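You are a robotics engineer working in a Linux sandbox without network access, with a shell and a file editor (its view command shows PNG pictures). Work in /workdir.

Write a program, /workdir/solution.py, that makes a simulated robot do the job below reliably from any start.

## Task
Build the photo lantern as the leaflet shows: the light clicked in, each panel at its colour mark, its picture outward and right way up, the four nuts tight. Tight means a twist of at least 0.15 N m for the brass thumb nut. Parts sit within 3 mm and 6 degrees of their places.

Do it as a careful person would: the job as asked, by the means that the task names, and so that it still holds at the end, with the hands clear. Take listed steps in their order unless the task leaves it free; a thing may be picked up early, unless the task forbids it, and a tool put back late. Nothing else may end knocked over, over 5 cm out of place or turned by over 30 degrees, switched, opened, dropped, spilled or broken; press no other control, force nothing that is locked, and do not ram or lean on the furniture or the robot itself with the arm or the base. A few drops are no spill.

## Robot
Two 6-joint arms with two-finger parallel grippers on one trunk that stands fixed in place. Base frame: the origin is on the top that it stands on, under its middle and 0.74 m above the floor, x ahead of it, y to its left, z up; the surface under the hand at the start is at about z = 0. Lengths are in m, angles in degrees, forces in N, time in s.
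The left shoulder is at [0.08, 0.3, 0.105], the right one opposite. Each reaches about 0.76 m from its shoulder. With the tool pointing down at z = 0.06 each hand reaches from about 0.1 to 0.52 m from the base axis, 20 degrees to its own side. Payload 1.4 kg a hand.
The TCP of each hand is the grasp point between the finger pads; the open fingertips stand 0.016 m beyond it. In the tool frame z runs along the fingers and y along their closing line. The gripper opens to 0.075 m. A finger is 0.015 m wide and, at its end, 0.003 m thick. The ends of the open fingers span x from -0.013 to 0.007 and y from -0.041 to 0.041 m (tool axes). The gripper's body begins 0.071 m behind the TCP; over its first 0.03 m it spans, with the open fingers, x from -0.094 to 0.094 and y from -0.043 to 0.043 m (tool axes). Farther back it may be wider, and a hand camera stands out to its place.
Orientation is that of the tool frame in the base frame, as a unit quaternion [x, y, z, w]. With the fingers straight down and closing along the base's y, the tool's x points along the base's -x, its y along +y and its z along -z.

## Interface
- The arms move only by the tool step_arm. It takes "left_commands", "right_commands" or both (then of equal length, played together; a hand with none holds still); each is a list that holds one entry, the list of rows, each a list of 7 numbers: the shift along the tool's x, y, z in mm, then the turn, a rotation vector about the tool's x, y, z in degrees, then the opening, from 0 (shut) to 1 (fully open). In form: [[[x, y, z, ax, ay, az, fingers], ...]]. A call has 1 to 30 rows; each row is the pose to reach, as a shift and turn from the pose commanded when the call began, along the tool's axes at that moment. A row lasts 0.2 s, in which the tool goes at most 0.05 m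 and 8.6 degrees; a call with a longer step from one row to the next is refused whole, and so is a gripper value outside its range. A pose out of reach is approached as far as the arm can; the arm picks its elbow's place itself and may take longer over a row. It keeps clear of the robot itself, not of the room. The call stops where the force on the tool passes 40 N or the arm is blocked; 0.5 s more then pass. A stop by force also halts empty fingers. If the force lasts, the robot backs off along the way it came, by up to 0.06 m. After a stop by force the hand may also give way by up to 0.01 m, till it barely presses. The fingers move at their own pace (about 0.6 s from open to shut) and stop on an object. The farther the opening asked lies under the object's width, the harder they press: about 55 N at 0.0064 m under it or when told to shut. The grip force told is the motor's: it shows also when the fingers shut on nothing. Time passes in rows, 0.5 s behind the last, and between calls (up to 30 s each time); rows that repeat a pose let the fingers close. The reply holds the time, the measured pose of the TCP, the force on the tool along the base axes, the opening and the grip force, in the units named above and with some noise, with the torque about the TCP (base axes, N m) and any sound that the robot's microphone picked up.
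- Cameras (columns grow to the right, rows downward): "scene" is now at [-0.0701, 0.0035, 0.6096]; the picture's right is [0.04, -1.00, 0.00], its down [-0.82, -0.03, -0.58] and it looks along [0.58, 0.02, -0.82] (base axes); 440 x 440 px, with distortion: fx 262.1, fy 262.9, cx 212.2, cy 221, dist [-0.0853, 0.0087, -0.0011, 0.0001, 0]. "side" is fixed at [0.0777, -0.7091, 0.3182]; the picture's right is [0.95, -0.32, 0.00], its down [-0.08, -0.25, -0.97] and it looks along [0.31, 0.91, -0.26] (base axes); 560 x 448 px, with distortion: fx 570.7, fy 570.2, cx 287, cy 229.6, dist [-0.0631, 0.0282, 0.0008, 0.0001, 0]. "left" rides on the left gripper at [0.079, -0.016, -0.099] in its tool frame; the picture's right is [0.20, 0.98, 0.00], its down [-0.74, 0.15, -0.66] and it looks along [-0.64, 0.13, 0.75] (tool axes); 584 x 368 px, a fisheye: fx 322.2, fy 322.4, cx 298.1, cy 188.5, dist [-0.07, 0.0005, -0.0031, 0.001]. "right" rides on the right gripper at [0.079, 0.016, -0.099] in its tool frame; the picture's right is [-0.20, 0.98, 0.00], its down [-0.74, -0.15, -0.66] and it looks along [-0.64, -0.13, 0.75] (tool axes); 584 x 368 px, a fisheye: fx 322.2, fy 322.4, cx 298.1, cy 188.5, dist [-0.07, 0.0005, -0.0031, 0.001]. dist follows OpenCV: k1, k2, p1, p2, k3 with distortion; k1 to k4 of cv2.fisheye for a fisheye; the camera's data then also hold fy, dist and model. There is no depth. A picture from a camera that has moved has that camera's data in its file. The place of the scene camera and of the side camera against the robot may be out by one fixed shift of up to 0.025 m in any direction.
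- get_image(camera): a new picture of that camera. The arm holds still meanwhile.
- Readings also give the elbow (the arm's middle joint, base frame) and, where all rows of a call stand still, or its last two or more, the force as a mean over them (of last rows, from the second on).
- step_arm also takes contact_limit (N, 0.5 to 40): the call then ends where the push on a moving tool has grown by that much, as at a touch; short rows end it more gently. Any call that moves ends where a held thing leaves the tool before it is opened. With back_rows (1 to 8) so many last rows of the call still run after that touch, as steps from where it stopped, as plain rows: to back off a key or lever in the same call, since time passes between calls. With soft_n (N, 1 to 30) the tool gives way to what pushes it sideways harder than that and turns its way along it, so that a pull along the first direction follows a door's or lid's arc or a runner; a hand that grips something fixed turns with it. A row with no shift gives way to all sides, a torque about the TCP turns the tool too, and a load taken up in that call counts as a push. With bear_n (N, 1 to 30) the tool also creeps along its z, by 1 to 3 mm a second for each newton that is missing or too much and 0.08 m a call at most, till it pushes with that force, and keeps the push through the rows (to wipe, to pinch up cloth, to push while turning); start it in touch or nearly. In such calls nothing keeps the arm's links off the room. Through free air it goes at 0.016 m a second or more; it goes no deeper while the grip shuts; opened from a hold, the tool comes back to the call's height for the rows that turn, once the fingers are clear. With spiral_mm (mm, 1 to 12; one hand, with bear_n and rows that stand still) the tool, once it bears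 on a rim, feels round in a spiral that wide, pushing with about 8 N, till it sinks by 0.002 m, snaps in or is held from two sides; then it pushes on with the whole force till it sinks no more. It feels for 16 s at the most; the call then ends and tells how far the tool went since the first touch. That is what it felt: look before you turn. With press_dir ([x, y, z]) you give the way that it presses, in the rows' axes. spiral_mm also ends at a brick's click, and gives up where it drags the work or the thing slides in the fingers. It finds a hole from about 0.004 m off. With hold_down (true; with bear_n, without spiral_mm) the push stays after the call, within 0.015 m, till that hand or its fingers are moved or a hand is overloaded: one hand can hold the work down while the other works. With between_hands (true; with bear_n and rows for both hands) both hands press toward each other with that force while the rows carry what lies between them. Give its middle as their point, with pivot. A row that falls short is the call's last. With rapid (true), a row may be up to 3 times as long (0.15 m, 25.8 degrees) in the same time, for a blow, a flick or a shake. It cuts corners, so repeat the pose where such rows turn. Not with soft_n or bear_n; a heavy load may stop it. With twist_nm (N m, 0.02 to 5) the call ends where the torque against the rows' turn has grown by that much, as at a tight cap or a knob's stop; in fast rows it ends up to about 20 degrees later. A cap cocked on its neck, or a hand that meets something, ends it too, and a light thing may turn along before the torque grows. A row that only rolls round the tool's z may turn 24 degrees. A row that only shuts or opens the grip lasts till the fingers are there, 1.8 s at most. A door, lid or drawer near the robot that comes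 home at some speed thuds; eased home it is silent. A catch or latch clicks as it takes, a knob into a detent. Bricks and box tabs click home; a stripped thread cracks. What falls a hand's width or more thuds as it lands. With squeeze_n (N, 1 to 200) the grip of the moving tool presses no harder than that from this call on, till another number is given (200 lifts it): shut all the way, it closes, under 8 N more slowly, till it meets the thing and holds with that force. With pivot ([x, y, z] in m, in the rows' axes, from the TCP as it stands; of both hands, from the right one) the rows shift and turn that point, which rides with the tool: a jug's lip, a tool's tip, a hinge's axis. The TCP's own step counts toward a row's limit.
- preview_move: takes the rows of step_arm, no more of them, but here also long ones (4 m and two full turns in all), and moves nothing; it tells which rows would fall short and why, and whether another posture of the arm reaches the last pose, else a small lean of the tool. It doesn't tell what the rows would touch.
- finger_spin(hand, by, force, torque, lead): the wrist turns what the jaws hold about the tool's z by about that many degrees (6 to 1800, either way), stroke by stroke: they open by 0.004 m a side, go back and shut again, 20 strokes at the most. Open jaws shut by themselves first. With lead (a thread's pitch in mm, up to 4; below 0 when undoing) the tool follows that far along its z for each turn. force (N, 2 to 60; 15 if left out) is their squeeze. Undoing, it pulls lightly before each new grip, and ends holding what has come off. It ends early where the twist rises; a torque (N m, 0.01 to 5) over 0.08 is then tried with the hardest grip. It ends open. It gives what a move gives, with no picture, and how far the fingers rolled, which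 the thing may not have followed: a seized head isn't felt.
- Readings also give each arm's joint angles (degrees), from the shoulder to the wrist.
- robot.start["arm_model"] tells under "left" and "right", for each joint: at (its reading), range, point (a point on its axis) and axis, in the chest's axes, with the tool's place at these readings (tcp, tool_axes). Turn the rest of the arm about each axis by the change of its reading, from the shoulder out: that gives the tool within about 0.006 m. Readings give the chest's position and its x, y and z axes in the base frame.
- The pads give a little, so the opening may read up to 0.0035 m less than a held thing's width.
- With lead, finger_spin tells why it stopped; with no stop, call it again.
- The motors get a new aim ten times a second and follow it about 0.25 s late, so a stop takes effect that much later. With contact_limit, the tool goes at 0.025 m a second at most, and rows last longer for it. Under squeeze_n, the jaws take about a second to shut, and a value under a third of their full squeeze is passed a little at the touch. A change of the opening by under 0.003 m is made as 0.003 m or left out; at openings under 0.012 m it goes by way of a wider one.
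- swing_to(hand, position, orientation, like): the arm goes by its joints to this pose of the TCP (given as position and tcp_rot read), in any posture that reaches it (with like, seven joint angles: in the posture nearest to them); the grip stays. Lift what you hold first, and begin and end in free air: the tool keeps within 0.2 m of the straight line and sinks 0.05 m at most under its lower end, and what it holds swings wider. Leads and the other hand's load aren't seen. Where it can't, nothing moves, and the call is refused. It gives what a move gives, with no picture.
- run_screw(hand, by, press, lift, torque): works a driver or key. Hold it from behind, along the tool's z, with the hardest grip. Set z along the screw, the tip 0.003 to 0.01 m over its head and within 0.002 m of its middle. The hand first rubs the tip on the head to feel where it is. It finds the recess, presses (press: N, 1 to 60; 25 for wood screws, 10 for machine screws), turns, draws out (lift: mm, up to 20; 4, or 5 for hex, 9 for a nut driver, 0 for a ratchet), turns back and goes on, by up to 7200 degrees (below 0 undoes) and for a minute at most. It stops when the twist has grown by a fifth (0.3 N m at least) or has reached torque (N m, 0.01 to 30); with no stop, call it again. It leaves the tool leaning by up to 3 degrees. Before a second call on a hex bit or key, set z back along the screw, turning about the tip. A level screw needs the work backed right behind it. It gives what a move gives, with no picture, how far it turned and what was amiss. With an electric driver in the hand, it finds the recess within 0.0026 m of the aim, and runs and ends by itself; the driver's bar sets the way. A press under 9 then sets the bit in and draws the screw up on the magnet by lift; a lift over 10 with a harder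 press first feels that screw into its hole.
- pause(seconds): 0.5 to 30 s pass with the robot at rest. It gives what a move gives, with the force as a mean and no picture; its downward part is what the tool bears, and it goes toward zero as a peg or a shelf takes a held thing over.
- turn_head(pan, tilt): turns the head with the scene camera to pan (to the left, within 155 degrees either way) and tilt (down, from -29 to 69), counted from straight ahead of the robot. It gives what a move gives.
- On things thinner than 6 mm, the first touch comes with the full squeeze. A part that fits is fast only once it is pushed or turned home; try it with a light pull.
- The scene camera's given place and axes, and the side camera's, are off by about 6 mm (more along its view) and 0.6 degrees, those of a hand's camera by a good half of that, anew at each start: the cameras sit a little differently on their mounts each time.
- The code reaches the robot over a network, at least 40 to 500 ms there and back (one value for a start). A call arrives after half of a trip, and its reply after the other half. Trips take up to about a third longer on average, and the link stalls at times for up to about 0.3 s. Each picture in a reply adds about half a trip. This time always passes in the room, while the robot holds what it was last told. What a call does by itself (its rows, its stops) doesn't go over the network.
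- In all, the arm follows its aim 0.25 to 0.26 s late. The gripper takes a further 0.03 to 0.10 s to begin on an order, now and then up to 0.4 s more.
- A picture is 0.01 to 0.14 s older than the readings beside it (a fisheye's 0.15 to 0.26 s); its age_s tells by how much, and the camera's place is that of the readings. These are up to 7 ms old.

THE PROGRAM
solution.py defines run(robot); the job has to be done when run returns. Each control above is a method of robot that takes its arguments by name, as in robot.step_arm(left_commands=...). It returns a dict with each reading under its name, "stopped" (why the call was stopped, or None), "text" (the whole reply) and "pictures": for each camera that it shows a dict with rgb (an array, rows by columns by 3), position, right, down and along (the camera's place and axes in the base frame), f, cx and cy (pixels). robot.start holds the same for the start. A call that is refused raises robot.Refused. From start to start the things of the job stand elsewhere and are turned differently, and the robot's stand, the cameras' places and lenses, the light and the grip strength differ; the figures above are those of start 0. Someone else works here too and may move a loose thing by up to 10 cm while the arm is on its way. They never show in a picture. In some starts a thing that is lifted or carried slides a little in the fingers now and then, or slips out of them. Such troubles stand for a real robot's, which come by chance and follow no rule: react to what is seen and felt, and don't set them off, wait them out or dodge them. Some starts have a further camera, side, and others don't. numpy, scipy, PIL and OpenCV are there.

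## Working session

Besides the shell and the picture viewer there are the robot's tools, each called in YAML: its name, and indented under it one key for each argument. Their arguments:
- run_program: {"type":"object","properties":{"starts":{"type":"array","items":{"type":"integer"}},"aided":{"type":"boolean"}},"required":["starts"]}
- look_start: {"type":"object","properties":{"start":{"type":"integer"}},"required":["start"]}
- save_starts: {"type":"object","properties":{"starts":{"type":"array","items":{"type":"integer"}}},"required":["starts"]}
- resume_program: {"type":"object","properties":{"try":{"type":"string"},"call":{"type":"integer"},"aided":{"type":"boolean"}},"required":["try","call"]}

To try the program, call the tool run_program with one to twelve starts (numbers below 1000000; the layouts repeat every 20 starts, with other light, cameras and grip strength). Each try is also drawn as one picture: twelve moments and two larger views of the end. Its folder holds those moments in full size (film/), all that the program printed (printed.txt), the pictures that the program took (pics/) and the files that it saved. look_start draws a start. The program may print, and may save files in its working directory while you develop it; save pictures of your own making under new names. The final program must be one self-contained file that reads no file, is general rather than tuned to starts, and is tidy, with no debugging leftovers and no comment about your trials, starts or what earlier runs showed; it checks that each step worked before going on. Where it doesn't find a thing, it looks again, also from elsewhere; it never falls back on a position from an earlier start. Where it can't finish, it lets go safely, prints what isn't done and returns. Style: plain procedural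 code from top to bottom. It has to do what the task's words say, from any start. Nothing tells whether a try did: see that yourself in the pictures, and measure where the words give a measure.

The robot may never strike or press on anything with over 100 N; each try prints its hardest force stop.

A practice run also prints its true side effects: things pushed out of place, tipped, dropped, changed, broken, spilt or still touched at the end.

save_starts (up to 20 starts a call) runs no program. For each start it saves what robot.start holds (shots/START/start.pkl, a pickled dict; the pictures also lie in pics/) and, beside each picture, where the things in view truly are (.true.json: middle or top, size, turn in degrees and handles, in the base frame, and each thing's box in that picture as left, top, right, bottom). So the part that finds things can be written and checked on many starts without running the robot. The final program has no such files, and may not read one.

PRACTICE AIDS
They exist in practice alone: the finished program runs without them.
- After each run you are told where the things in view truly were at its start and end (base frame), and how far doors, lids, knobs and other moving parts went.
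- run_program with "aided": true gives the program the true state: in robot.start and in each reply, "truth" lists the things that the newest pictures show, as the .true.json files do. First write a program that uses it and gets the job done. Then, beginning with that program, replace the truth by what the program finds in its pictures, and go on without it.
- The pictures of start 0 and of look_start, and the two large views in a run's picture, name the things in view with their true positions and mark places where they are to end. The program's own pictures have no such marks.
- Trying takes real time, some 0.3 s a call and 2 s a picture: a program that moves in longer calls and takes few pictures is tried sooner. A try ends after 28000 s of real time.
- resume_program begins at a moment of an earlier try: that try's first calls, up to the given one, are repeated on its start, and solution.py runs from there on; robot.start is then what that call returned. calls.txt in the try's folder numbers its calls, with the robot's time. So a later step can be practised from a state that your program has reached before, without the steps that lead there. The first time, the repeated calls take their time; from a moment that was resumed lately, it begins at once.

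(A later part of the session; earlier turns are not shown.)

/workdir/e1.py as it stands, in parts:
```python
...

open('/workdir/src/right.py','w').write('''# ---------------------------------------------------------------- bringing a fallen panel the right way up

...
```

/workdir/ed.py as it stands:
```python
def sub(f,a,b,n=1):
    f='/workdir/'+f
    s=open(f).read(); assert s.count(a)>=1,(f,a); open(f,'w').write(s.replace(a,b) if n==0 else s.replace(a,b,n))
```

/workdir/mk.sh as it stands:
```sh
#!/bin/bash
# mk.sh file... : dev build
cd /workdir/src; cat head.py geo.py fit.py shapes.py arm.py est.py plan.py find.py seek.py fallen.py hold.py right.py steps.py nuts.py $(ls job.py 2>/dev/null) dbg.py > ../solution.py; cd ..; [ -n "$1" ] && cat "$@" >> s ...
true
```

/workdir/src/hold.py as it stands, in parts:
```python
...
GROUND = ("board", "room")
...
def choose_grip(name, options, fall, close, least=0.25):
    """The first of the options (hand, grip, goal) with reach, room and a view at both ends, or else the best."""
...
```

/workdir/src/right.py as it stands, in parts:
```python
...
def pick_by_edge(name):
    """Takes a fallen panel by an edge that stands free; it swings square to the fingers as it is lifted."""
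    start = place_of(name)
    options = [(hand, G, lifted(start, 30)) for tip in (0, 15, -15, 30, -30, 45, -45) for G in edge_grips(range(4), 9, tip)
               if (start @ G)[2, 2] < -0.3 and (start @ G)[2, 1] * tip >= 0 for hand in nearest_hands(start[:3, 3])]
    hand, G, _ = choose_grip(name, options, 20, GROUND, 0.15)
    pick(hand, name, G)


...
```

```bash
cd /workdir; cat src/steps.py src/nuts.py
```

```text
# ---------------------------------------------------------------- the steps of the leaflet

def on_base(T, height=0.0):
    return place_of("base") @ lifted(T, height)


def back_off(name, T):
    """Lifts the held thing clear after a miss, which may have shifted the base."""
    glide(holder(name), holding(name, lifted(T, 9)))
    loosen("base", BASE_PLAY)


def sits(name, goal, play=2.0):
    """Whether a part that was left at its goal is seen there, with both cameras or from other places."""
    if name not in things or holder(name) or np.hypot(*off_goal(name, on_base(goal))[:2]) > 6:
        return False
    middle = things[name]["shape"]["centre"]
    for hand in (None, *nearest_hands(goal[:3, 3])):
        put(name, on_base(goal), KINDS[kind_of(name)]["seat"], middle=middle)
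        if hand:
            rest(other(hand))
            go_and_watch(hand, carry(on_base(goal), 1.7 * middle), [name])
        seen = observe([hand] if hand else HANDS, name, doubt=doubt_of(name, (0.1, 0.1, 8, 0.2, 0.2, 0.2)))
        off = difference(place_of(name), on_base(goal))
        log("PLACED", name, seen, off)  #DBG
        if seen and np.abs(off[:2]).max() < 2.5 and -play - 1 < off[2] < play and np.abs(off[3:5]).max() < 4:
            return True
    return False


def fit_light(name, goal):
    def grips_for(start):
        return [(hand, grip((0, 0, 15.5), yaw, lean), pose((0, 0, BASE_TOP), turn(end - yaw)))
                for lean in (15, 22, 30, 38) for hand in nearest_hands(start[:3, 3]) for end in range(-180, 180, 15)
                for yaw in bearing(hand, start[:3, 3]) + np.array([0, -40, 40]) - rvec(start)[2]
                if abs(wrap(end - bearing(hand, (0, 0)))) < 80]

    take(name, grips_for, 115, ("board", "base"))
    hand, goal = holder(name), things[name]["goal"]
    travel(hand, holding(name, on_base(goal, 115)))
    check_hold(name)
    sight([look(hand)], name, doubt_of(name, SLIDE))
    glide(hand, holding(name, on_base(goal, CARRY)))
    go_and_watch(other(hand), (0, 0, 45), [name, "base"])
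    measure_held(name)
    if sink(name, lambda: on_base(goal, RING_TOP - BASE_TOP), [(0, 0, 0)], (0.5, 0.5), 5) < 0.9:
        wiggle(name, on_base(goal, -1), 2.5, 1.5)
    let_go(name, (1, 1, 1, 1, 1, 0.1), 22, 7)
    log("light", difference(place_of("light"), on_base(goal)))  #DBG
    click_light(hand, pose(on_base(goal, 25.5)[:3, 3], tool(hand)))


def click_light(hand, top):
    """Presses the top of the light with the shut fingers until it clicks."""
    tip = np.array([0, 0, FINGER_PROFILE[0, 0]])
    top = top @ pose(-tip)
    for _ in range(3):
        glide(hand, lifted(top, 14), jaws=6)
        learn_sag(hand)
        glide(hand, lifted(top, -3), 4)
        for force in (12, 19, 25, 30, 34):
            if link["snapped"] or np.linalg.norm(difference(tool(hand), top)[:3]) > 3 + force / 2:
                break
            try:
                press(hand, tip, force, 3)
            except Failed:
                break
            log("   press", force, difference(tool(hand), top), arms[hand]["force"])  #DBG
        ease(hand)
        if link["snapped"]:
            break
    glide(hand, lifted(top, 30), 8)
    draw_off(hand, 70, 40)
    loosen("base", BASE_PLAY)
    if not link["snapped"]:
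        raise Failed("the light didn't click in")


def fit_post(name, goal):
    entry = ROD_TOP - FLOOR
    take(name, lambda start: [(hand, grip((0, 0, height), yaw, lean), goal @ pose(R=turn(end - yaw)))
                              for lean in (22, 28, 34, 40, 46) for height in (64, 54) for hand in HANDS
                              for yaw in (0, -90, 90, 180) for end in (0, -90, 90)], entry + CARRY, ("base",))
    goal = things[name]["goal"]
    bring(name, on_base(goal), entry, ["base"])
    enter(name, lambda: on_base(goal, entry), [(0, 0, 0)], (0.7, 0.7), 8, 3.5)
    lower(name, on_base(goal))
    let_go(name, (0.6, 0.6, 2, 0.3, 0.3, 1.5), 75)


def slots_for(goal):
    """The two posts at a panel's goal, and the panel's pose with its foot level in the mouths of their slots."""
    posts, mouths = [], []
    for y in (-45, 45):
        rod = carry(on_base(goal), (0, y, 0))
        posts.append(min(POSTS, key=lambda post: np.linalg.norm(place_of(post)[:3, 3] - rod)))
        T = place_of(posts[-1])
        inward = np.round(T[:3, :3].T @ on_base(goal)[:3, 1] * -np.sign(y))
        mouths.append(carry(T, inward * 8 + (0, 0, POST_HEIGHT)))
    along = mouths[1] - mouths[0]
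    return posts, pose((mouths[0] + mouths[1]) / 2, turn(np.degrees(np.arctan2(-along[0], along[1]))))


def stand_and_regrip(name, G):
    """Stands the held panel on the mat between the loosened fingers, and takes it again with the grip G."""
    hand = holder(name)
    around, grips = fixtures(), (inv(in_holder(name)), G)
    spots = [np.array([x, y * SIDE_OF[hand], MAT_TOP]) for y in (125, 165, 205, 245, 285, 95) for x in (-30, -65, 0, 60)]
    best = (0.25, None)
    for spot in spots:
        for off in (0, 30, -30, 60, -60):
            T = pose(spot, turn(bearing(hand, spot) + off - heading(G[:3, 2])))
            edge = carry(T, [(0, y, 6) for y in range(-38, 39, 4)])
            room = min(distance(carry(inv(place), edge), shape) + 20 * (key in ("board", "room"))
                       for key, (shape, place) in around.items())
            if room > 20 and best[0] < 1:
                stops = [lifted(T, height) @ each for height in (0, 30) for each in grips]
                best = max(best, (ease_at(hand, stops, 8, around, (), best[0]), T), key=lambda pair: pair[0])
    if best[1] is None:
        raise Failed("no place was found to stand the %s" % name)
    log("stand", best[0], six(best[1]))  #DBG
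    touch_down(name, best[1])
    ease(hand)
    put(name, place_of(name), (1, 1, 1, 1, 1, 1))
    set_jaws(hand, 8)
    glide(hand, place_of(name) @ G, 2)
    learn_sag(hand)
    set_jaws(hand, 0)
    if arms[hand]["gap"] < 0.8:
        raise Failed("the %s fell over" % name)
    take_hold(hand, name, carry(G, PAD))
    loosen(name, doubt_of(name, SLIDE / 3))
    draw_off(hand, 28)


def take_panel(name, goal, fall, posts):
    """Takes a panel from its stand; where no one grip suits both the stand and the slots, it is changed on the way."""
    grips = [(hand, grip((0, 0, PANEL_HEIGHT - depth), yaw, first), grip((0, 0, PANEL_HEIGHT - depth), yaw, last))
             for first, last in [(lean, lean) for lean in (24, 30, 36, 42, 48)]
             + [(first, last) for first in (28, 20, 10) for last in (38, 44, 50, 55)]
             for depth in (16, 24) for hand in HANDS[::-1] for yaw in (90, -90)]
    options = [(hand, G, goal @ later @ inv(G)) for hand, G, later in grips]
    hand, G, end = choose_grip(name, options, fall, ("base", *posts))
    pick(hand, name, G)
    if not np.allclose(end, goal):
        stand_and_regrip(name, inv(goal) @ end @ G)


def fit_panel(name, goal):
    """One corner goes into its slot first, well short of the slot's back; pushed there, it lets the other in."""
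    things[name]["goal"] = goal
    entry = POST_TOP - BASE_TOP
    posts = slots_for(goal)[0]
    if things[name].get("fallen"):
        right_panel(name, goal, entry + CARRY, ("base", *posts))
    elif not holder(name):
        take_panel(name, goal, entry + CARRY, posts)
    hand = holder(name)
    bring(name, on_base(goal), entry, posts)
    near = -np.sign(in_holder(name)[2, 1])
    corner = np.array([0, near * 38.4, 0])

    def tilted(inward, height, tilt):
        return slots_for(goal)[1] @ pose(corner + (0, -near * inward, height), rot((-near * tilt, 0, 0))) @ pose(-corner)

    for attempt in range(5):
        depth = sink(name, lambda: tilted(1.3, 0, 4.5), [corner, -corner], [(0.3, 0.9), (0.6, 9)], 4.5, posts)
        if depth < 2.5 and attempt:
            wiggle(name, tilted(1.3, -4.5, 4.5), (2.5, 0.5, 0), 0)
            depth = -off_goal(name, tilted(1.3, 0, 4.5), corner)[2]
        if depth > 2.5:
            glide(hand, holding(name, tilted(-1.5, -5, 4.5)), 1)
            log("   pushed", difference(place_of(name), tilted(0, -5, 4.5)), arms[hand]["force"])  #DBG
            follow(hand, [need(hand, holding(name, tilted(-1.5, -5 - k * 0.5, 4.5 - k * 0.5))) for k in range(1, 10)])
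            for spin in (0, 2, 3.5):
                if spin:
                    wiggle(name, tilted(-1.5, -7, 0), (0.5, 1, 0), spin, corner)
                depth = -off_goal(name, tilted(0, 0, 0), -corner)[2]
                log("   second", spin, depth, difference(place_of(name), tilted(0, 0, 0)), arms[hand]["force"])  #DBG
                if depth > 5:
                    break
            if depth > 5:
                break
        back_off(name, tilted(1.3, 0, 4.5))
        for post in posts:
            loosen(post, (0.5, 0.5, 0, 0.3, 0.3, 1.5))
    else:
        raise Failed("the %s didn't go into its slots" % name)
    measure_held(name, posts)
    lower(name, on_base(goal))
    let_go(name, (0.6, 0.6, 2, 0.3, 0.3, 1.5), 50)
    for post in posts:
        loosen(post, (0.5, 0.5, 0, 0.3, 0.3, 1.5))


def fit_roof(name, goal):
    entry = ROD_TOP - POST_TOP
    take(name, lambda start: [(hand, grip((0, 0, 29), yaw, lean), goal @ pose(R=turn(end)))
                              for lean in (18, 26, 34) for hand in HANDS
                              for yaw in bearing(hand, start[:3, 3]) + ASIDE[:7] - rvec(start)[2]
                              for end in (0, 90, 180, 270) if abs(wrap(end + yaw - bearing(hand, (0, 0)))) < 50],
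         entry + CARRY, ("base",))
    goal = things[name]["goal"]
    bring(name, on_base(goal), entry, ["base"])
    enter(name, lambda: on_base(goal, entry), np.c_[RODS, np.zeros(4)], (0.9, 0.9), 9, 5)
    lower(name, on_base(goal))
    let_go(name, (0.6, 0.6, 2, 0.3, 0.3, 1.5), 35)
    things["base"]["shape"] = base_shape(roofed=True)


# ---------------------------------------------------------------- the nuts

KNURL = np.array([0, 0, 14.0])
PITCH = 0.8
# The twist (N m) that a nut is given, well over the 0.15 that it needs.
TIGHT = 0.32
LANTERN = ("board", "base", "roof", *POSTS, *PANELS)


def at_rod(rod, height, yaw, lean):
    """The tool's pose with its pads on the knurl of a nut whose foot is at this height on a rod."""
    return on_base(pose((*rod, height))) @ grip(KNURL, yaw, lean)


def widest_sweep(hand, name, rod):
    """The stances (bearing, lean) of the longest clockwise stroke that a hand can make round a rod."""
    around = {key: part for key, part in fixtures().items() if key != name}
    best = []
    for lean in (24, 30, 18, 36, 42):
        sweep = []
        for yaw in bearing(hand, rod) + np.arange(75, -76, -10):
            free = ease_at(hand, [at_rod(rod, ROOF_TOP + 2, yaw, lean)], NUT_WIDTH + 10, around, LANTERN, 0.9) > 0.9
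            sweep = sweep + [(yaw, lean)] if free else []
            best = max(best, sweep, key=len)
        if len(best) > 13:
            break
    return np.array(best)


def arc(hand, rod, height, first, last, step, near):
    path = []
    for yaw, lean in np.linspace(first, last, int(np.linalg.norm(last - first) / step) + 2)[1:]:
        near = need(hand, at_rod(rod, height, yaw, lean), near)
        path.append(near)
    return path


def stance(hand):
    """The bearing and the lean of a hand's fingers."""
    T = tool_at(hand, arms[hand]["goal"])
    ahead = np.cross(T[:3, 1], (0, 0, 1))
    return np.array([heading(ahead), np.degrees(np.arctan2(T[:3, 2] @ ahead, -T[2, 2]))])


def stroke(hand, rod, height, first, last):
    """Opens the fingers, swings them back round the rod to first, grips and turns to last."""
    here = [arms[hand]["goal"]] * 2
    now = first + wrap(stance(hand) - first)
    back = arc(hand, rod, height, now, first, 17, here[0])
    forth = arc(hand, rod, height, first, last, 14, back[-1])
    jaws = [NUT_WIDTH + 10] * (len(here + back) + 1) + [NUT_WIDTH - 4.5] * (len(forth) + 2)
    play(hand, lead_along(hand, here + back + back[-1:] * 3 + forth), jaws, rapid=True)


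def firm_stroke(hand, rod, first, last, twist):
    """Turns a nut in short steps with the hardest grip; True once it resists with this twist."""
    set_jaws(hand, NUT_WIDTH + 10)
    follow(hand, arc(hand, rod, ROOF_TOP, first + wrap(stance(hand) - first), first, 7, arms[hand]["goal"]))
    set_jaws(hand, 0)
    for q in arc(hand, rod, ROOF_TOP, first, last, 5, arms[hand]["goal"]):
        follow(hand, [q])
        log_stroke(hand, "f")  #DBG
        if arms[hand]["torque"][2] > twist:
            return True
    return False


def set_nut(name, goal):
    """Sets a nut on its rod, collar down, and starts it on the thread."""
    entry, rod = ROD_TOP - ROOF_TOP, goal[:2, 3]
    take(name, lambda start: [(hand, grip(KNURL, yaw, lean), pose((*rod, ROOF_TOP), turn(bearing(hand, rod) + end - yaw)))
                              for lean in (24, 30, 18, 36, 42, 12) for hand in nearest_hands(start[:3, 3])
                              for end in (25, 0, 55) for yaw in bearing(hand, start[:3, 3]) + ASIDE - rvec(start)[2]],
         entry + CARRY, (*LANTERN, "room"))
    hand, goal = holder(name), things[name]["goal"]
    turned = [reach(hand, holding(name, on_base(goal) @ pose(R=turn(-angle))))[0] for angle in (30, 60)]
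    bring(name, on_base(goal), entry, ["base", "roof"], turned)
    enter(name, lambda: on_base(goal, entry), [(0, 0, 0)], (0.6, 0.6), 7, 2)
    height = place_of(name)[2, 3]
    path = [arms[hand]["goal"]]
    for angle in range(6, 61, 6):
        q, margin = reach(hand, holding(name, on_base(pose((*rod, height - 3), turn(-angle) @ goal[:3, :3]))), path[-1])
        if margin < 2:
            break
        path.append(q)
    follow(hand, path)
    let_go(name, np.ones(6), 26)


def nut_height(name, hand):
    """How far a nut on its rod stands over the roof, seen by the other hand's camera."""
    loosen(name, (0.2, 0.2, 0.7, 0.2, 0.2, 0.1))
    if not observe([other(hand)], name, "roof"):
        log("   nut not seen")  #DBG
    log("   height", (inv(place_of("roof")) @ place_of(name))[2, 3] - ROOF_PLATE)  #DBG
    return (inv(place_of("roof")) @ place_of(name))[2, 3] - ROOF_PLATE


def tighten(name, rod):
    """Runs a nut down its rod, stroke by stroke, with the hand that turns it best."""
    near = min(HANDS, key=lambda hand: np.linalg.norm(tool(hand)[:2, 3] - rod))
    sweeps = {hand: widest_sweep(hand, name, rod) for hand in HANDS}
    hand = max(HANDS, key=lambda hand: len(sweeps[hand]) + 4.5 * (hand == near))
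    if len(sweeps[hand]) < 5:
        raise Failed("there is no room to turn the %s" % name)
    first, last = sweeps[hand][[0, -1]]
    if hand != near:
        rest(near)
    height = place_of(name)[2, 3]
    travel(hand, at_rod(rod, height + 24, *(first + last) / 2), NUT_WIDTH + 22)
    later = [reach(hand, at_rod(rod, ROOF_TOP, *between))[0] for between in np.linspace(first, last, 5)]
    go_and_watch(other(hand), np.array([*rod, height + 8]), [name, "roof"], later)
    observe(HANDS, name, "roof")
    for above in (10, 0):
        glide(hand, at_rod(rod, height + above, *(first + last) / 2), 6, NUT_WIDTH + 12)
        learn_sag(hand, 0.8)
    log("sweep", hand, first, last, nut_truth())  #DBG
    drop = PITCH * (first - last)[0] / 360
    twists = []
    for _ in range(6):
        for _ in range(int(max(nut_height(name, hand), 0) / drop + 1.3)):
            stroke(hand, rod, max(place_of(name)[2, 3] - 1.5, ROOF_TOP), first, last)
            twists.append(arms[hand]["torque"][2])
            things[name]["pose"] = lifted(things[name]["pose"], -min(drop, place_of(name)[2, 3] - ROOF_TOP))
        log("   twists", np.array(twists), nut_truth())  #DBG
        if nut_height(name, hand) < 0.7 and firm_stroke(hand, rod, first, last, np.median(twists[:8]) + TIGHT):
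            break
    else:
        raise Failed("the %s didn't get tight" % name)
    ease(hand)
    set_jaws(hand, NUT_WIDTH + 12)
    draw_off(hand, 24)
    if not sits(name, pose((*rod, ROOF_TOP)), 1.8):
        raise Failed("the %s isn't down on the roof" % name)
    after_tight(name)  #DBG
```

```bash
cd /workdir; cat src/est.py src/fallen.py
```

```text
# ---------------------------------------------------------------- what is known of arms and things

# One Gaussian holds the kit's place, each arm's errors and every part's pose, six numbers to a block.
belief = {"x": np.zeros(0), "P": np.zeros((0, 0)), "blocks": {}}
things = {}
# These two are no things to see, only bounds to keep out of.
BOUNDS = ("room", "robot")
FINGERS, WRIST, JOINT = {1: finger_shape(1), -1: finger_shape(-1)}, wrist_shape(), joint_shape()
CAMERAS = {"left": camera_shape(-17), "right": camera_shape(17)}
DRIFT = np.array([0.4, 0.4, 0.4, 0.12, 0.12, 0.12])


def reset_block(name, sigma):
    """Gives a block (a new one if need be) the value zero and this spread or covariance."""
    if name not in belief["blocks"]:
        n = len(belief["x"])
        belief["blocks"][name] = slice(n, n + 6)
        belief["x"] = np.pad(belief["x"], (0, 6))
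        belief["P"] = np.pad(belief["P"], (0, 6))
    block = belief["blocks"][name]
    belief["x"][block] = 0
    belief["P"][block, :] = 0
    belief["P"][:, block] = 0
    loosen(name, sigma)


def loosen(name, sigma):
    block = belief["blocks"][name]
    belief["P"][block, block] += np.diag(np.square(sigma)) if np.ndim(sigma) == 1 else sigma


def value(name, x=None):
    return (belief["x"] if x is None else x)[belief["blocks"][name]]


def spread(name):
    return np.sqrt(np.diag(belief["P"])[belief["blocks"][name]])


def set_up_belief(kit):
    link["kit"] = kit
    reset_block("kit", (15, 15, 0.5, 0.1, 0.1, 2))
    for hand in HANDS:
        reset_block(hand + " mount", (4, 3, 5, 0.3, 0.3, 0.3))
        reset_block(hand + " joints", (0.7, 0.7, 0.7, 3.5, 3, 3))
        reset_block(hand + " foot", (3, 3, 3, 0.4, 0.8, 0.4))
        reset_block(hand + " drift", DRIFT)


def from_robot(x=None):
    """The robot's frame, seen from the kit's."""
    return inv(link["kit"] @ nudge(value("kit", x)))


def tool_at(hand, q, x=None):
    """Where the tool truly is, in the kit's frame, when the joints read q."""
    arm = arms[hand]
    T, points, axes = chain(hand, q)
    centres = np.array([(points[1] + points[2]) / 2, (points[2] + points[3]) / 2, points[4], carry(T, (0, 0, -100))])
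    weights = np.array([1.2, 1.0, 0.6, 0.8]) * 9.81e-3
    load = np.zeros(6)
    for j in range(1, 6):
        lever = weights[min(j - 1, 3):] @ (centres[min(j - 1, 3):] - points[j])
        load[j] = axes[j, 1] * lever[0] - axes[j, 0] * lever[1]
    offsets = value(hand + " joints", x)
    true = chain(hand, q + offsets + arm["slack"] - arm["q"] + FLEX * load)[0]
    true[:3, 3] += arm["home"][:3, 3] - chain(hand, arm["at"] + offsets)[0][:3, 3]
    return nudge(value(hand + " foot", x)) @ from_robot(x) @ true @ nudge(value(hand + " drift", x))


def tool(hand, x=None):
    return tool_at(hand, arms[hand]["q"], x)


def mount_of(hand, x=None):
    mount, error = arms[hand]["mount"], value(hand + " mount", x)
    return pose(mount[:3, 3] + error[:3], rot(error[3:]) @ mount[:3, :3])


def put(name, T, sigma, hand=None, shape=None, middle=None):
    """Sets a thing's pose: in the kit's frame, or in the frame of the tool that holds it."""
    thing = things.setdefault(name, {"middle": np.zeros(3)})
    thing.update(pose=T, hand=hand)
    if shape is not None:
        thing["shape"] = shape
    if middle is not None:
        thing["middle"] = np.array(middle, float)
    reset_block(name, sigma)


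def holder(name):
    return things[name]["hand"] if name in things else None


def along_axes(T, sigma):
    """The covariance of a thing at T whose spread is given along the axes of the frame that T is in."""
    R = np.kron(np.eye(2), T[:3, :3])
    return R.T @ np.diag(np.square(sigma)) @ R


def doubt_of(name, sigma):
    """That covariance for a known thing: along the tool's axes if it is held, else along the kit's."""
    return along_axes(things[name]["pose"], sigma)


def in_holder(name, x=None):
    thing = things[name]
    return thing["pose"] @ pose(thing["middle"]) @ nudge(value(name, x)) @ pose(-thing["middle"])


def place_of(name, x=None):
    hand = holder(name)
    return tool(hand, x) @ in_holder(name, x) if hand else in_holder(name, x)


def in_camera(hand, name, x=None):
    if holder(name) == hand:
        return inv(mount_of(hand, x)) @ in_holder(name, x)
    return inv(tool(hand, x) @ mount_of(hand, x)) @ place_of(name, x)


def arm_parts(hand, q, gap):
    """The shapes and poses of an arm's fingers, wrist, camera, last joints and forearm."""
    T = tool_at(hand, q)
    joints = carry(from_robot(), chain(hand, q)[1])
    balls = [joints[4], joints[3], (2 * joints[3] + joints[2]) / 3, (joints[3] + 2 * joints[2]) / 3]
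    parts = [(CAMERAS[hand], T), (WRIST, T)] + [(FINGERS[s], T @ pose((0, s * gap / 2, 0))) for s in (1, -1)]
    return parts + [(JOINT, pose(ball)) for ball in balls]


def blockers_for(hand, q=None):
    """Everything that can stand in the way of a hand's camera, by name, posed in that camera."""
    q = arms[hand]["q"] if q is None else q
    T = tool_at(hand, q)
    parts = arm_parts(hand, q, arms[hand]["gap"])[1:4]
    parts += arm_parts(other(hand), arms[other(hand)]["q"], arms[other(hand)]["gap"])
    parts = dict(enumerate(parts))
    for name, thing in things.items():
        if name not in BOUNDS:
            parts[name] = (thing["shape"], T @ in_holder(name) if thing["hand"] == hand else place_of(name))
    back = inv(T @ mount_of(hand))
    return {name: (shape, back @ T) for name, (shape, T) in parts.items()}


def all_but(parts, *names):
    return [part for name, part in parts.items() if name not in names]


def look(hand):
    """A picture of a hand's camera at rest; the unmodelled part of the arm's error fades with the way gone."""
    arm = arms[hand]
    for _ in range(3):
        before = chain(hand, arm["q"])[0]
        pic = dict(link["robot"].get_image(camera=hand)["pictures"][hand], hand=hand)
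        now = stated_pose(pic) @ inv(arm["mount"])
        note_joints(hand, solve(hand, lambda q: chain(hand, q)[0], now, arm["q"])[0])
        if np.linalg.norm((now - before)[:3, 3]) < 0.8:
            break
        log("   retake", np.linalg.norm((now - before)[:3, 3]))  #DBG
    gone = difference(now, arm["seen_from"])
    arm["seen_from"] = now
    keep = np.exp(-0.15 - np.linalg.norm(gone[:3]) / 150 - np.linalg.norm(gone[3:]) / 50)
    block = belief["blocks"][hand + " drift"]
    belief["x"][block] *= keep
    belief["P"][block, :] *= keep
    belief["P"][:, block] *= keep
    loosen(hand + " drift", DRIFT * np.sqrt(1 - keep ** 2))
    log_pic(pic)  #DBG
    return pic


def linearise(measure, names):
    """The slope of measure(x) over the named blocks."""
    x = belief["x"]
    first = measure(x)
    H = np.zeros((len(first), len(x)))
    for name in names:
        for k in range(len(x))[belief["blocks"][name]]:
            moved = x.copy()
            moved[k] += 0.01
            H[:, k] = (measure(moved) - first) / 0.01
    return H


def condition(H, S, change, after):
    """Takes in that a measure with slope H and covariance S is now known to differ by change, within after."""
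    gain = belief["P"] @ H.T @ np.linalg.inv(S)
    belief["x"] = belief["x"] + gain @ change
    P = belief["P"] - gain @ (S - after) @ gain.T
    belief["P"] = (P + P.T) / 2


def blocks_between(hand, name):
    names = [hand + " mount", name]
    if holder(name) != hand:
        names += ["kit"] + [h + part for h in (hand, holder(name)) if h for part in (" joints", " foot", " drift")]
    return names


def match(shots, name):
    """Fits a thing to pictures, each given with what blocks its view.

    Returns the share of its edges found (0 if too few), and what that would teach."""
    shape, middle = things[name]["shape"], pose(things[name]["middle"])
    hands = [pic["hand"] for pic, _ in shots]
    expected = [in_camera(hand, name) @ middle for hand in hands]
    H = np.vstack([linearise(lambda x: six(inv(T) @ in_camera(hand, name, x) @ middle), blocks_between(hand, name))
                   for hand, T in zip(hands, expected)])
    S = H @ belief["P"] @ H.T + np.diag([0.1, 0.1, 0.1, 0.08, 0.08, 0.08] * len(shots)) ** 2
    for k, T in enumerate(expected):
        depth = inv(T)[:3, 3] * (0.25 + np.linalg.norm(T[:3, 3]) / 1000) / (2 * shape["radius"])
        S[6 * k:6 * k + 3, 6 * k:6 * k + 3] += np.outer(depth, depth)
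    L = np.linalg.cholesky(S)
    views = [(pic, shape, lambda z, T=T, rows=rows: T @ nudge(rows @ z) @ inv(middle), blockers)
             for (pic, blockers), T, rows in zip(shots, expected, np.split(L, len(shots)))]
    z, cov, share, count = fit(views, np.ones(len(L)), wide=True)
    good = share >= 0.5 and count >= 12 and z @ z < 45
    log_sight(name, views, z, L, share, count, good)  #DBG
    return share * good, (H, S, L @ z, L @ cov @ L.T)


def sight(pics, name, doubt=None):
    """Takes in where pictures show a thing; it may have moved by doubt, a covariance, if that fits clearly better.

    Returns the share of its edges found, 0 if it isn't there, and None if it is out of view."""
    shots = [(pic, all_but(blockers_for(pic["hand"]), name)) for pic in pics]
    shots = [(pic, blockers) for pic, blockers in shots
             if len(visible_pieces(pic, things[name]["shape"], in_camera(pic["hand"], name), blockers)) >= 16]
    if not shots:
        return None
    share, lesson = match(shots, name)
    if doubt is not None and share < 0.93:
        before = belief["P"].copy()
        loosen(name, doubt)
        moved, other_lesson = match(shots, name)
        if moved > share + (0.06 if len(shots) > 1 else 0.12):
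            log("   MOVED", name, other_lesson[2][:6])  #DBG
            condition(*other_lesson)
            loosen(name, doubt * 0.3 ** 2)
            share, lesson = match(shots, name)
        else:
            belief["P"] = before
    if share:
        condition(*lesson)
    return share


def observe(hands, *names, doubt=None):
    """Takes pictures, finds the cameras' places from the board and the base, and then sights the named things.

    The first of them may have moved by doubt; tells how well that one was seen."""
    pics = [look(hand) for hand in hands]
    for name in ("board", "base"):
        for pic in pics:
            sight([pic], name)
    for name in names[1:]:
        sight(pics, name)
    return sight(pics, names[0], doubt) if names else None


# ---------------------------------------------------------------- finding a fallen post or panel

def changes(pic, before):
    """How surely each pixel of the head camera's picture differs from an earlier one, from 0 to 1."""
    now, then = (cv2.GaussianBlur(np.sqrt(each["rgb"].astype(np.float32)), (0, 0), 0.7) for each in (pic, before))
    return cv2.GaussianBlur(np.clip(np.linalg.norm(now - then, axis=2) - 1, 0, 1), (0, 0), 1)


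def covered(pic, parts):
    """The pixels of a picture that these (shape, pose in the camera) parts cover."""
    rows, columns = pic["rgb"].shape[:2]
    pixels = np.stack(np.meshgrid(np.arange(0.5, columns, 2), np.arange(0.5, rows, 2)), -1)
    mask = hidden(rays(pic, pixels) * 2000, parts, margin=2.5).reshape(pixels.shape[:2])
    return cv2.resize(mask.astype(np.float32), (columns, rows))


def carried(poses, points):
    """The places of some points of a body in each of many poses."""
    poses = poses.astype(np.float32)
    return points.astype(np.float32) @ poses[:, :3, :3].transpose(0, 2, 1) + poses[:, None, :3, 3]


def pixels_of(pic, T, poses, points):
    return project(pic, carried(T @ poses, points))


def at_pixels(images, uv, *index):
    column, row = np.moveaxis(np.clip(uv + 0.5, 0, np.array(images.shape[:-3:-1]) - 1).astype(int), -1, 0)
    return images[(*index, row, column)]


def edge_score(pic, T, free, shape, poses, blur):
    """How well the edges on the faces that a body turns to the camera match a picture, in each of many poses."""
    E = shape["edges"][:: len(shape["edges"]) // 130 + 1]
    outward = unit(np.cross(E[:, 3:6], E[:, 6:9]))
    outward *= np.sign(((E[:, :3] - shape["centre"]) * outward).sum(1))[:, None]
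    ways = unit(np.linalg.inv(T @ poses)[:, :3, 3] - shape["centre"])
    uv = pixels_of(pic, T, poses, E[:, :3])
    along = pixels_of(pic, T, poses, E[:, :3] + E[:, 3:6]) - uv
    way = np.round(np.arctan2(-along[..., 0], along[..., 1]) * 8 / np.pi).astype(int) % 8
    found = at_pixels(edge_maps(pic, blur) * free, uv, way) * blur ** 0.7
    dark = E[:, 9] < 0
    light = cv2.GaussianBlur(np.log(colours(pic)[..., 0] + 0.01), (0, 0), blur * 0.6)
    outside, inside = (at_pixels(light, pixels_of(pic, T, poses, E[dark, :3] + E[dark, 6:9] * k)) for k in (-3, 2.3))
    found[:, dark] = np.tanh((outside - inside) * 2 * blur) * 0.5 * at_pixels(free, uv[:, dark])
    weight = np.maximum(ways @ outward.T, 0) * np.linalg.norm(along, axis=2)
    return (found * weight).sum(1) / weight.sum(1)


def stirred(poses, centre, shift, spin, chance):
    """Poses, each moved and turned about its centre by chance."""
    moves = np.tile(np.eye(4), (len(poses), 1, 1))
    sizes = chance.uniform(0.3, 1.3, (len(poses), 1))
    moves[:, :3, :3] = Rotation.from_rotvec(chance.normal(0, spin, (len(poses), 3)) * sizes, degrees=True).as_matrix()
    moves[:, :3, 3] = centre - moves[:, :3, :3] @ centre + chance.normal(0, shift, (len(poses), 3)) * sizes
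    return poses @ moves


def best_apart(poses, scores, shape, apart, n):
    """The n best poses of a box, of which no two have all their corners within so many mm."""
    order = np.argsort(-scores)[:1500]
    corners = np.array([(*corner, z) for corner in rect(0, 0, 1, 1) for z in (0, 1)]) * shape["points"].max(0)
    corners = carried(poses[order], corners)
    kept = []
    while len(order) and len(kept) < n:
        kept.append(order[0])
        far = np.linalg.norm(corners[:, :, None] - corners[0], axis=3).min(2).max(1) > apart
        order, corners = order[far], corners[far]
    return poses[kept]


def fallen_poses(kind, gate, ways, views):
    """The likeliest poses of a part that lies on some rays of the first view and within its gate, by all views' edges."""
    shape, chance, n = KINDS[kind]["shape"], np.random.default_rng(0), 40000
    pic, T, _ = views[0]
    centre, eye = shape["centre"], inv(T)[:3, 3]
    inner = centre + chance.uniform(-0.95, 0.95, (40, 3)) * (shape["points"].max(0) - centre)
    outer = shape["points"][:: len(shape["points"]) // 40 + 1]

    def misfit(poses):
        x, y, z = carried(poses, outer).T
        gap = (z - ground_at(kind, x, y, -3)).min(0)
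        outside = 0.85 - at_pixels(gate, pixels_of(pic, T, poses, inner)).mean(1)
        return 0.5 * np.maximum(outside, 0) + 0.02 * np.maximum(-gap - 1.5, 0) + 0.002 * np.maximum(gap, 0)

    slopes = np.where(chance.random(n) < 0.7, np.abs(chance.normal(0, 16, n)), chance.uniform(0, 95, n))
    angles = np.c_[chance.uniform(0, 360, n), 90 - slopes, chance.uniform(0, 360, n)]
    poses = np.tile(np.eye(4), (n, 1, 1))
    poses[:, :3, :3] = Rotation.from_euler("ZYZ" if kind == "post" else "ZYX", angles, degrees=True).as_matrix()
    heights = chance.choice([0, 10, 10, 10, 18, 25, 32], n) - carried(poses, outer - centre)[..., 2].min(1)
    ways = ways[chance.integers(len(ways), size=n)]
    poses[:, :3, 3] = eye + ways * ((heights - eye[2]) / ways[:, 2])[:, None] - poses[:, :3, :3] @ centre
    best = poses = poses[np.argsort(misfit(poses))[:8000]]
    for blur, shift, spin, keep in ((3, 5, 7, 120), (3, 4, 7, 80), (2, 3, 5, 60), (1.5, 2, 4, 40), (1, 1.5, 3, 30), (1, 3, 0, 12)):
        scores = sum(edge_score(*view, shape, poses, blur) for view in views) / len(views) - misfit(poses)
        best = best_apart(poses, scores, shape, 2 + shift, keep)
        poses = np.vstack([best, stirred(np.repeat(best, 5000 // keep, 0), centre, shift, spin, chance)])
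    log("   fallen", len(views), scores.max().round(2), carry(best[0], centre), tilt_of(best[0]).round())  #DBG
    return best


def find_fallen(name):
    """Finds a post or a panel by what has changed since its step began, as the head's camera shows it."""
    kind = kind_of(name)
    shape = KINDS[kind]["shape"]
    things.pop(name, None)
    pic, T, _ = survey(name)
    before, start = link["before"]

    def view_of(pic, T):
        parts = blockers_for(pic["hand"]) if "hand" in pic else known_in(T)
        return pic, T, 1 - covered(pic, all_but(parts, "board", "base"))

    scene, old_place = view_of(pic, T), covered(pic, [(shape, T @ start)])
    changed = np.minimum(changes(pic, before), 1 - old_place)
    gate = np.maximum(changed, 0.65 * np.maximum(old_place, 1 - scene[2]))
    rows, columns = np.nonzero(gate > 0.6)
    ways, eye = rays(pic, np.c_[columns, rows]) @ T[:3, :3], inv(T)[:3, 3]
    spots = eye + ways * (30 - eye[2]) / ways[:, 2:]
    unexplained = (changed[rows, columns] > 0.8) & (np.abs(spots[:, 0] + 30) < 230) & (np.abs(spots[:, 1]) < 420)
    for _ in range(4):
        if unexplained.sum() > 15:
            target = carry(fallen_poses(kind, gate, ways[unexplained], [scene])[0], shape["centre"])
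        else:
            target = carry(start, shape["centre"])
        off = np.linalg.norm(spots - target, axis=1)
        things.pop(name, None)
        views = [scene]
        for hand, aside in [(hand, aside) for aside in (0, 45, -45) for hand in nearest_hands(target)]:
            view = view_from(hand, target, aside) if len(views) < 4 else None
            views += [view_of(*view)] if view else []
        if inspect(name, [*fallen_poses(kind, gate, ways[off < off.min() + 65], views), start], 0.6):
            return True
        if unexplained.sum() <= 15:
            break
        unexplained &= off > off.min() + 50
    return False


def locate(name, again):
    """Finds a part that isn't where it belongs: where it last was, or else anywhere."""
    if again and name in things and inspect(name, [lifted(place_of(name), height) for height in (0, 4, 8, 13)], 0.7):
        return
    if not (find_loose if kind_of(name) in LOOKS else find_fallen)(name):
        things.pop(name, None)
        raise Failed("the %s wasn't found" % name)
    things[name]["fallen"] = name in PANELS
```

```bash
cd /workdir; cat src/dbg.py src/exp22.py ds.sh sm.sh fk.sh; cat fake2.py
```

```text
import pickle, os, time
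np.set_printoptions(suppress=True, linewidth=220, precision=2)
DBG = {"n": 0, "last": None, "truth": None, "time": 0}
def log(*a):
    with open(DBG.get("logfile", "log.txt"), "a") as f: print(f"[{DBG['n']+DBG.get('first',0)}]", *a, file=f)
def log_reply(hand, reply):
    extra = [l for l in reply["text"].split("\n") if l and not l.startswith(("time", "left_", "right_", "chest", "head", "left joints", "right joints"))]
    if extra: log("   TEXT", extra)
def log_pic(pic):
    pic["n"] = DBG["n"] + DBG.get("first", 0)
def log_sight(name, views, z, L, share, count, good):
    if not DBG.get("mute"): log("   sight", "".join(v[0]["hand"][0] for v in views), name, "ok" if good else "BAD", f"{share:.2f} {count} z2={z@z:.1f}", (L @ z)[:6].round(1))
    for view in views:
        if "hook" in DBG: DBG["hook"](view[0], name, view, z, good)
def truth(word):
    return [o for o in DBG["truth"] or link["robot"].start.get("truth", []) if word in o["name"]]
def nut_truth():
    return [(o['centre'][2], o.get('yaw'), o.get('tilt')) for o in truth('nut') if o['centre'][2] > .09] + [(o['centre'][:2], o['yaw']) for o in truth('lantern base')]
def log_stroke(hand, n):
    A, r = arms[hand], DBG["last"]
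    u = np.linalg.solve(jacobian(hand, A["q"], PAD), (0, 0, 0, 0, 0, 1.0)); lag = A["aim"] - A["sag"] - A["q"]
    log("   stroke", n, "tz", A["torque"][2], "work %.2f" % (lag * STIFFNESS @ u), "lag6 %.2f" % lag[5], "F", A["force"], r[hand + "_gripper_force"], "gap %.1f" % A["gap"], [o.get('yaw') for o in truth('nut') if o['centre'][2] > .09])
def after_tight(*a): pass
def dev_steps(steps): return steps
class Recorder:
    def __init__(s, robot):
        s.r = robot; s.start = robot.start; s.Refused = robot.Refused
        if "hook" not in DBG: pickle.dump(dict(robot.start), open("log.pkl", "wb"))
    def __getattr__(s, k):
        def call(**kw):
            r = getattr(s.r, k)(**kw); DBG["n"] += 1
            if "time" in r: DBG["last"] = r; DBG["time"] = r["time"]
            if r.get("truth"): DBG["truth"] = r["truth"]
            if "hook" not in DBG:
                with open("log.pkl", "ab") as f: pickle.dump((k, kw, r), f)
            return r
        return call
def checkpoint(tag):
    log("CHECKPOINT", tag, "t", DBG["time"], "cpu %.0f" % time.process_time(), time.strftime("%H:%M"))
    if "hook" in DBG: return
    pickle.dump(dict(faces=faces, loose=loose, arms=arms, belief=belief, things=things, link={k: v for k, v in link.items() if k not in ("robot", "reply")}, n=DBG["n"] + DBG.get("first", 0)), open(f"cp_{tag}.pkl", "wb"))
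def restore(robot, path):
    c = pickle.load(open(path, "rb")); arms.update(c["arms"]); belief.update(c["belief"]); things.update(c["things"]); link.update(c["link"]); loose[:] = c.get("loose", []); faces.update(c.get("faces", {})); link["robot"] = robot; DBG["first"] = c["n"]
main = run
def run(robot):
    rec = Recorder(robot); link["robot"] = rec
    try: main(rec); log("FINISHED", DBG["time"])
    except BaseException as e:
        import traceback; log(traceback.format_exc()); print("ENDED", repr(e)[:200])
# drop tests
import sys
_follow=follow
def follow(hand, path, jaws=None):
    load=load_of(hand); rng=DBG['rng']
    if load and len(path)>6 and sys._getframe(1).f_code.co_name=='travel' and sys._getframe(2).f_code.co_name in('bring','fit_light') and kind_of(load[0]) in DBG['drops'] and load[0] not in DBG.setdefault('dropped',[]):
        DBG['dropped'].append(load[0]); k=int(rng.uniform(.0,.9)*len(path))+1
        _follow(hand,path[:k],jaws); log('DROP',load[0],six(place_of(load[0])))
        set_jaws(hand,things[load[0]]['width']+6); set_jaws(hand,things[load[0]]['width']+6); set_jaws(hand,0)
        raise Failed('dropped')
    _follow(hand,path,jaws)
_insist=insist
def insist(name,goal,fit):
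    try: _insist(name,goal,fit); log('RESULT',name,'ok')
    except Failed as e:
        log('RESULT',name,'failed',e); stand_down(); things.pop(name,None)
        if name not in NUTS and 'post' not in DBG['drops'] and kind_of(name) not in DBG['drops'] or name=='roof': raise
_main=main
def main(robot):
    h=int(robot.start['pictures']['scene']['rgb'].sum())%9973
    DBG['rng']=np.random.default_rng(h); DBG['drops']=MODES[h%len(MODES)]; log('MODE',DBG['drops']); _main(robot)
MODES=[('light','post')]
def dev_steps(steps): return steps[1:9] if 'panel' in DBG['drops'] else steps if 'nut' in DBG['drops'] else steps[:5]
#!/bin/bash
# ds.sh NNN : digest of drop tests
for d in $(ls -d runs/$1_* | sort -V); do echo "== ${d#runs/}"; grep -E "FAILED|RESULT|DROP|orient|hand over|bad gap|Error|\] grip |inspect" $d/log.txt | awk '/DROP/{on=1} on||/FAILED|failed|Error/{print} /RESULT/{on=0}' | sed -E "s/(\.[0-9]{2})[0-9]+/\1/g; s/ +/ /g; s/fingers.*//; s/; the commanded.*//; s/stopped in row.*hand\): //; s/DROP (\w+).*/DROP \1/; s/(hand over \w+ \S+).*/\1/; s/^\S+ inspect \w+ (. )?[0-9]+ \[(\S+).*/i\2/; s/.*FAILED dropped//; s/(the )?(panel|post|nut) [0-9] ?//g; s/grip /g/; s/FAILED/F/; s/(RESULT failed).*/\1/" | grep . | cut -c1-70 | tr '\n' '|' | sed -E 's/(RESULT [^|]*)\|/\1\n/g; s/\[([0-9]+)\] /\1 /g'; echo; done
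#!/bin/bash
# sm.sh NNN : troubles of each try of a batch
for d in $(ls -d runs/$1_* | sort -V); do echo "== ${d#runs/} $(grep CHECKP $d/log.txt | tail -1 | awk '{print $3,$1,$5,$7,$8}') $(grep -c "] FINISHED" $d/log.txt)"; grep -E "FAILED|LOST|heard: (th|cr)|MOVED" $d/log.txt | sed -E "s/ +/ /g; s/TEXT //; s/; the commanded.*//; s/stopped in row//g" | cut -c1-${W:-100} | awk '{k=$0; sub(/^\[[0-9]+\]/,"",k); if(k!=p)print; p=k}' | head -${N:-9}; done
#!/bin/bash
# fk.sh layouts...: dry runs, two at a time
export OMP_NUM_THREADS=1
printf '%s\n' "$@" | xargs -P2 -I{} sh -c "(timeout 400 python3 /workdir/fake.py {} 1 | head -2 | tr '\n' ' '; grep -E 'FAILED|grip|sweep|stand' /tmp/f{}/log.txt | sed -E 's/^\[[0-9]+\] //; s/(\.[0-9]{2})[0-9]+/\1/g; s/fingers.*//; s/grip //; s/(sweep \w+) \[ *(\S+) +(\S+) *\] \[ *(\S+).*/\1 \3 \2..\4/; s/ +/ /g' | tr '\n' '|'; echo) > /tmp/o{}.txt 2>&1"
for n in "$@"; do echo "== $n $(cat /tmp/o$n.txt)"; done
"""fake2.py layout kind n: dry runs of the step for a part that lies anyhow"""
import sys,time
src=open('/workdir/fake.py').read(); exec(src[:src.index("r=R();g['run']")])
r=R(); g['link']['robot']=r; globals().update({k:v for k,v in g.items() if k not in('pick','press','R')})
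find_kit(r); loose.extend(['light','roof',*NUTS]); survey('light'); kind=sys.argv[2]; rng=np.random.default_rng(int(sys.argv[1]))
import copy; keep=copy.deepcopy((arms,belief,things,r.T,r.q,r.a))
def insp(name,poses,least=0):
    T=place_of(name); put_loose(name,min(poses,key=lambda P:-(abs if kind=='post' else float)(P[:3,2]@T[:3,2])+abs(P[2,3]-T[2,3])/99)); return True
g['inspect']=insp
td=g['touch_down']
def td2(name,goal):
    try: td(name,goal); log('  TD ok',carry(goal,things[name]['shape']['centre']).round(),round(tilt_of(goal)),round(heading(goal[:3,2])),tool(holder(name))[:3,2])
    except Failed as e: log('  TD',e,six(goal).round()); raise
g['touch_down']=td2
def stop(*a,**k): raise StopIteration
g['sink']=stop
for n in range(int(sys.argv[3])):
    c=copy.deepcopy(keep); [(d.clear(),d.update(e)) for d,e in zip((arms,belief,things,r.T,r.q,r.a),c)]; tried.clear(); open('log.txt','w')
    _,name,goal,fit_=[s for s in leaflet({}) if kind_of(s[1] or 'x')==kind][0]
    while True:
        x,y=rng.uniform(-130,165),rng.uniform(-100,250)*(1 if kind=='post' else rng.choice([-1,1])); ways=ways_to_lie(kind,x,y,rng.uniform(0,360)); ways=[w for w in ways if tilt_of(w)>25]
        T=ways[0] if rng.random()<.3 else ways[rng.integers(len(ways))]; P=carry(T,KINDS[kind]['shape']['points'])+(0,0,.6)
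        if all(room_at(P,k)>0 for k in things if k!=name): break
    if len(sys.argv)>4 and str(n) not in sys.argv[4:]: continue
    put_loose(name,T); t=time.time()
    try: fit_(name,goal)
    except StopIteration: res='OK'
    except Failed as e: res='FAILED %s'%e
    print(sys.argv[1],carry(T,things[name]['shape']['centre']).round(),round(tilt_of(T)),round(heading(T[:3,2])),res,[l.split(name)[1].split()[0][:4]+l.split(name)[1].split()[1][0] for l in open('log.txt') if '] grip' in l],'%.0fs'%(time.time()-t),flush=True)
    if len(sys.argv)>4: print(''.join(l for l in open('log.txt') if 'TD' in l or '] grip' in l))
```

```bash
cd /workdir; cat ed.py; python3 - <<'E'
from ed import sub
sub('src/right.py','''if (start @ G)[2, 2] < -0.3 and''','''if (start @ G)[2, 2] < -0.45 and''')
sub('src/right.py','''choose_grip(name, options, 20, GROUND, 0.15)''','''choose_grip(name, options, 20, GROUND, 0.45)''')
E
./mk.sh; export OMP_NUM_THREADS=1; (timeout 500 python3 fake2.py 16 light 8 > /tmp/a.txt 2>&1 &) ; timeout 500 python3 fake2.py 3 nut 8; sleep 5; cat /tmp/a.txt
```

```text
def sub(f,a,b,n=1):
    f='/workdir/'+f
    s=open(f).read(); assert s.count(a)>=1,(f,a); open(f,'w').write(s.replace(a,b) if n==0 else s.replace(a,b,n))
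3 [-105.   17.   18.] 180 0 OK ['1.0r', '1.0r', '1.0r'] 7s
3 [-15. -82.  21.] 90 90 FAILED no way was found to hold the nut 0 [] 0s
3 [ -67. -121.   21.] 90 180 OK ['0.73r', '1.0r'] 3s
3 [  -3. -165.   20.] 52 -120 OK ['0.30r', '1.0r', '1.0r'] 6s
3 [126.   2.  21.] 90 60 FAILED no way was found to hold the nut 0 [] 0s
3 [142. -28.  18.] 180 0 OK ['1.0r', '1.0r', '1.0r'] 5s
3 [154. 117.  20.] 52 60 OK ['0.60l', '0.92l', '0.93r', '1.0r', '1.0r'] 12s
3 [103. -81.  18.] 180 0 OK ['1.0r', '1.0r', '1.0r', '1.0r'] 10s
16 [ -17. -170.   32.] 45 60 FAILED no way was found to hold the light [] 1s
16 [-70.  31.  32.] 45 180 OK ['1.0l', '1.0l'] 5s
16 [ 93. -23.  24.] 180 0 OK ['1.0r', '1.0l', '1.0l', '1.0l'] 11s
16 [129.  52.  32.] 90 -120 FAILED no way was found to hold the light [] 0s
16 [-106.  -88.   24.] 180 0 OK ['1.0l', '1.0l', '1.0l'] 8s
16 [  55. -105.   32.] 90 0 FAILED no way was found to hold the light [] 0s
16 [ 29. 198.  32.] 45 90 FAILED no way was found to hold the light [] 1s
16 [106. -80.  32.] 45 150 FAILED no way was found to hold the light [] 1s
```

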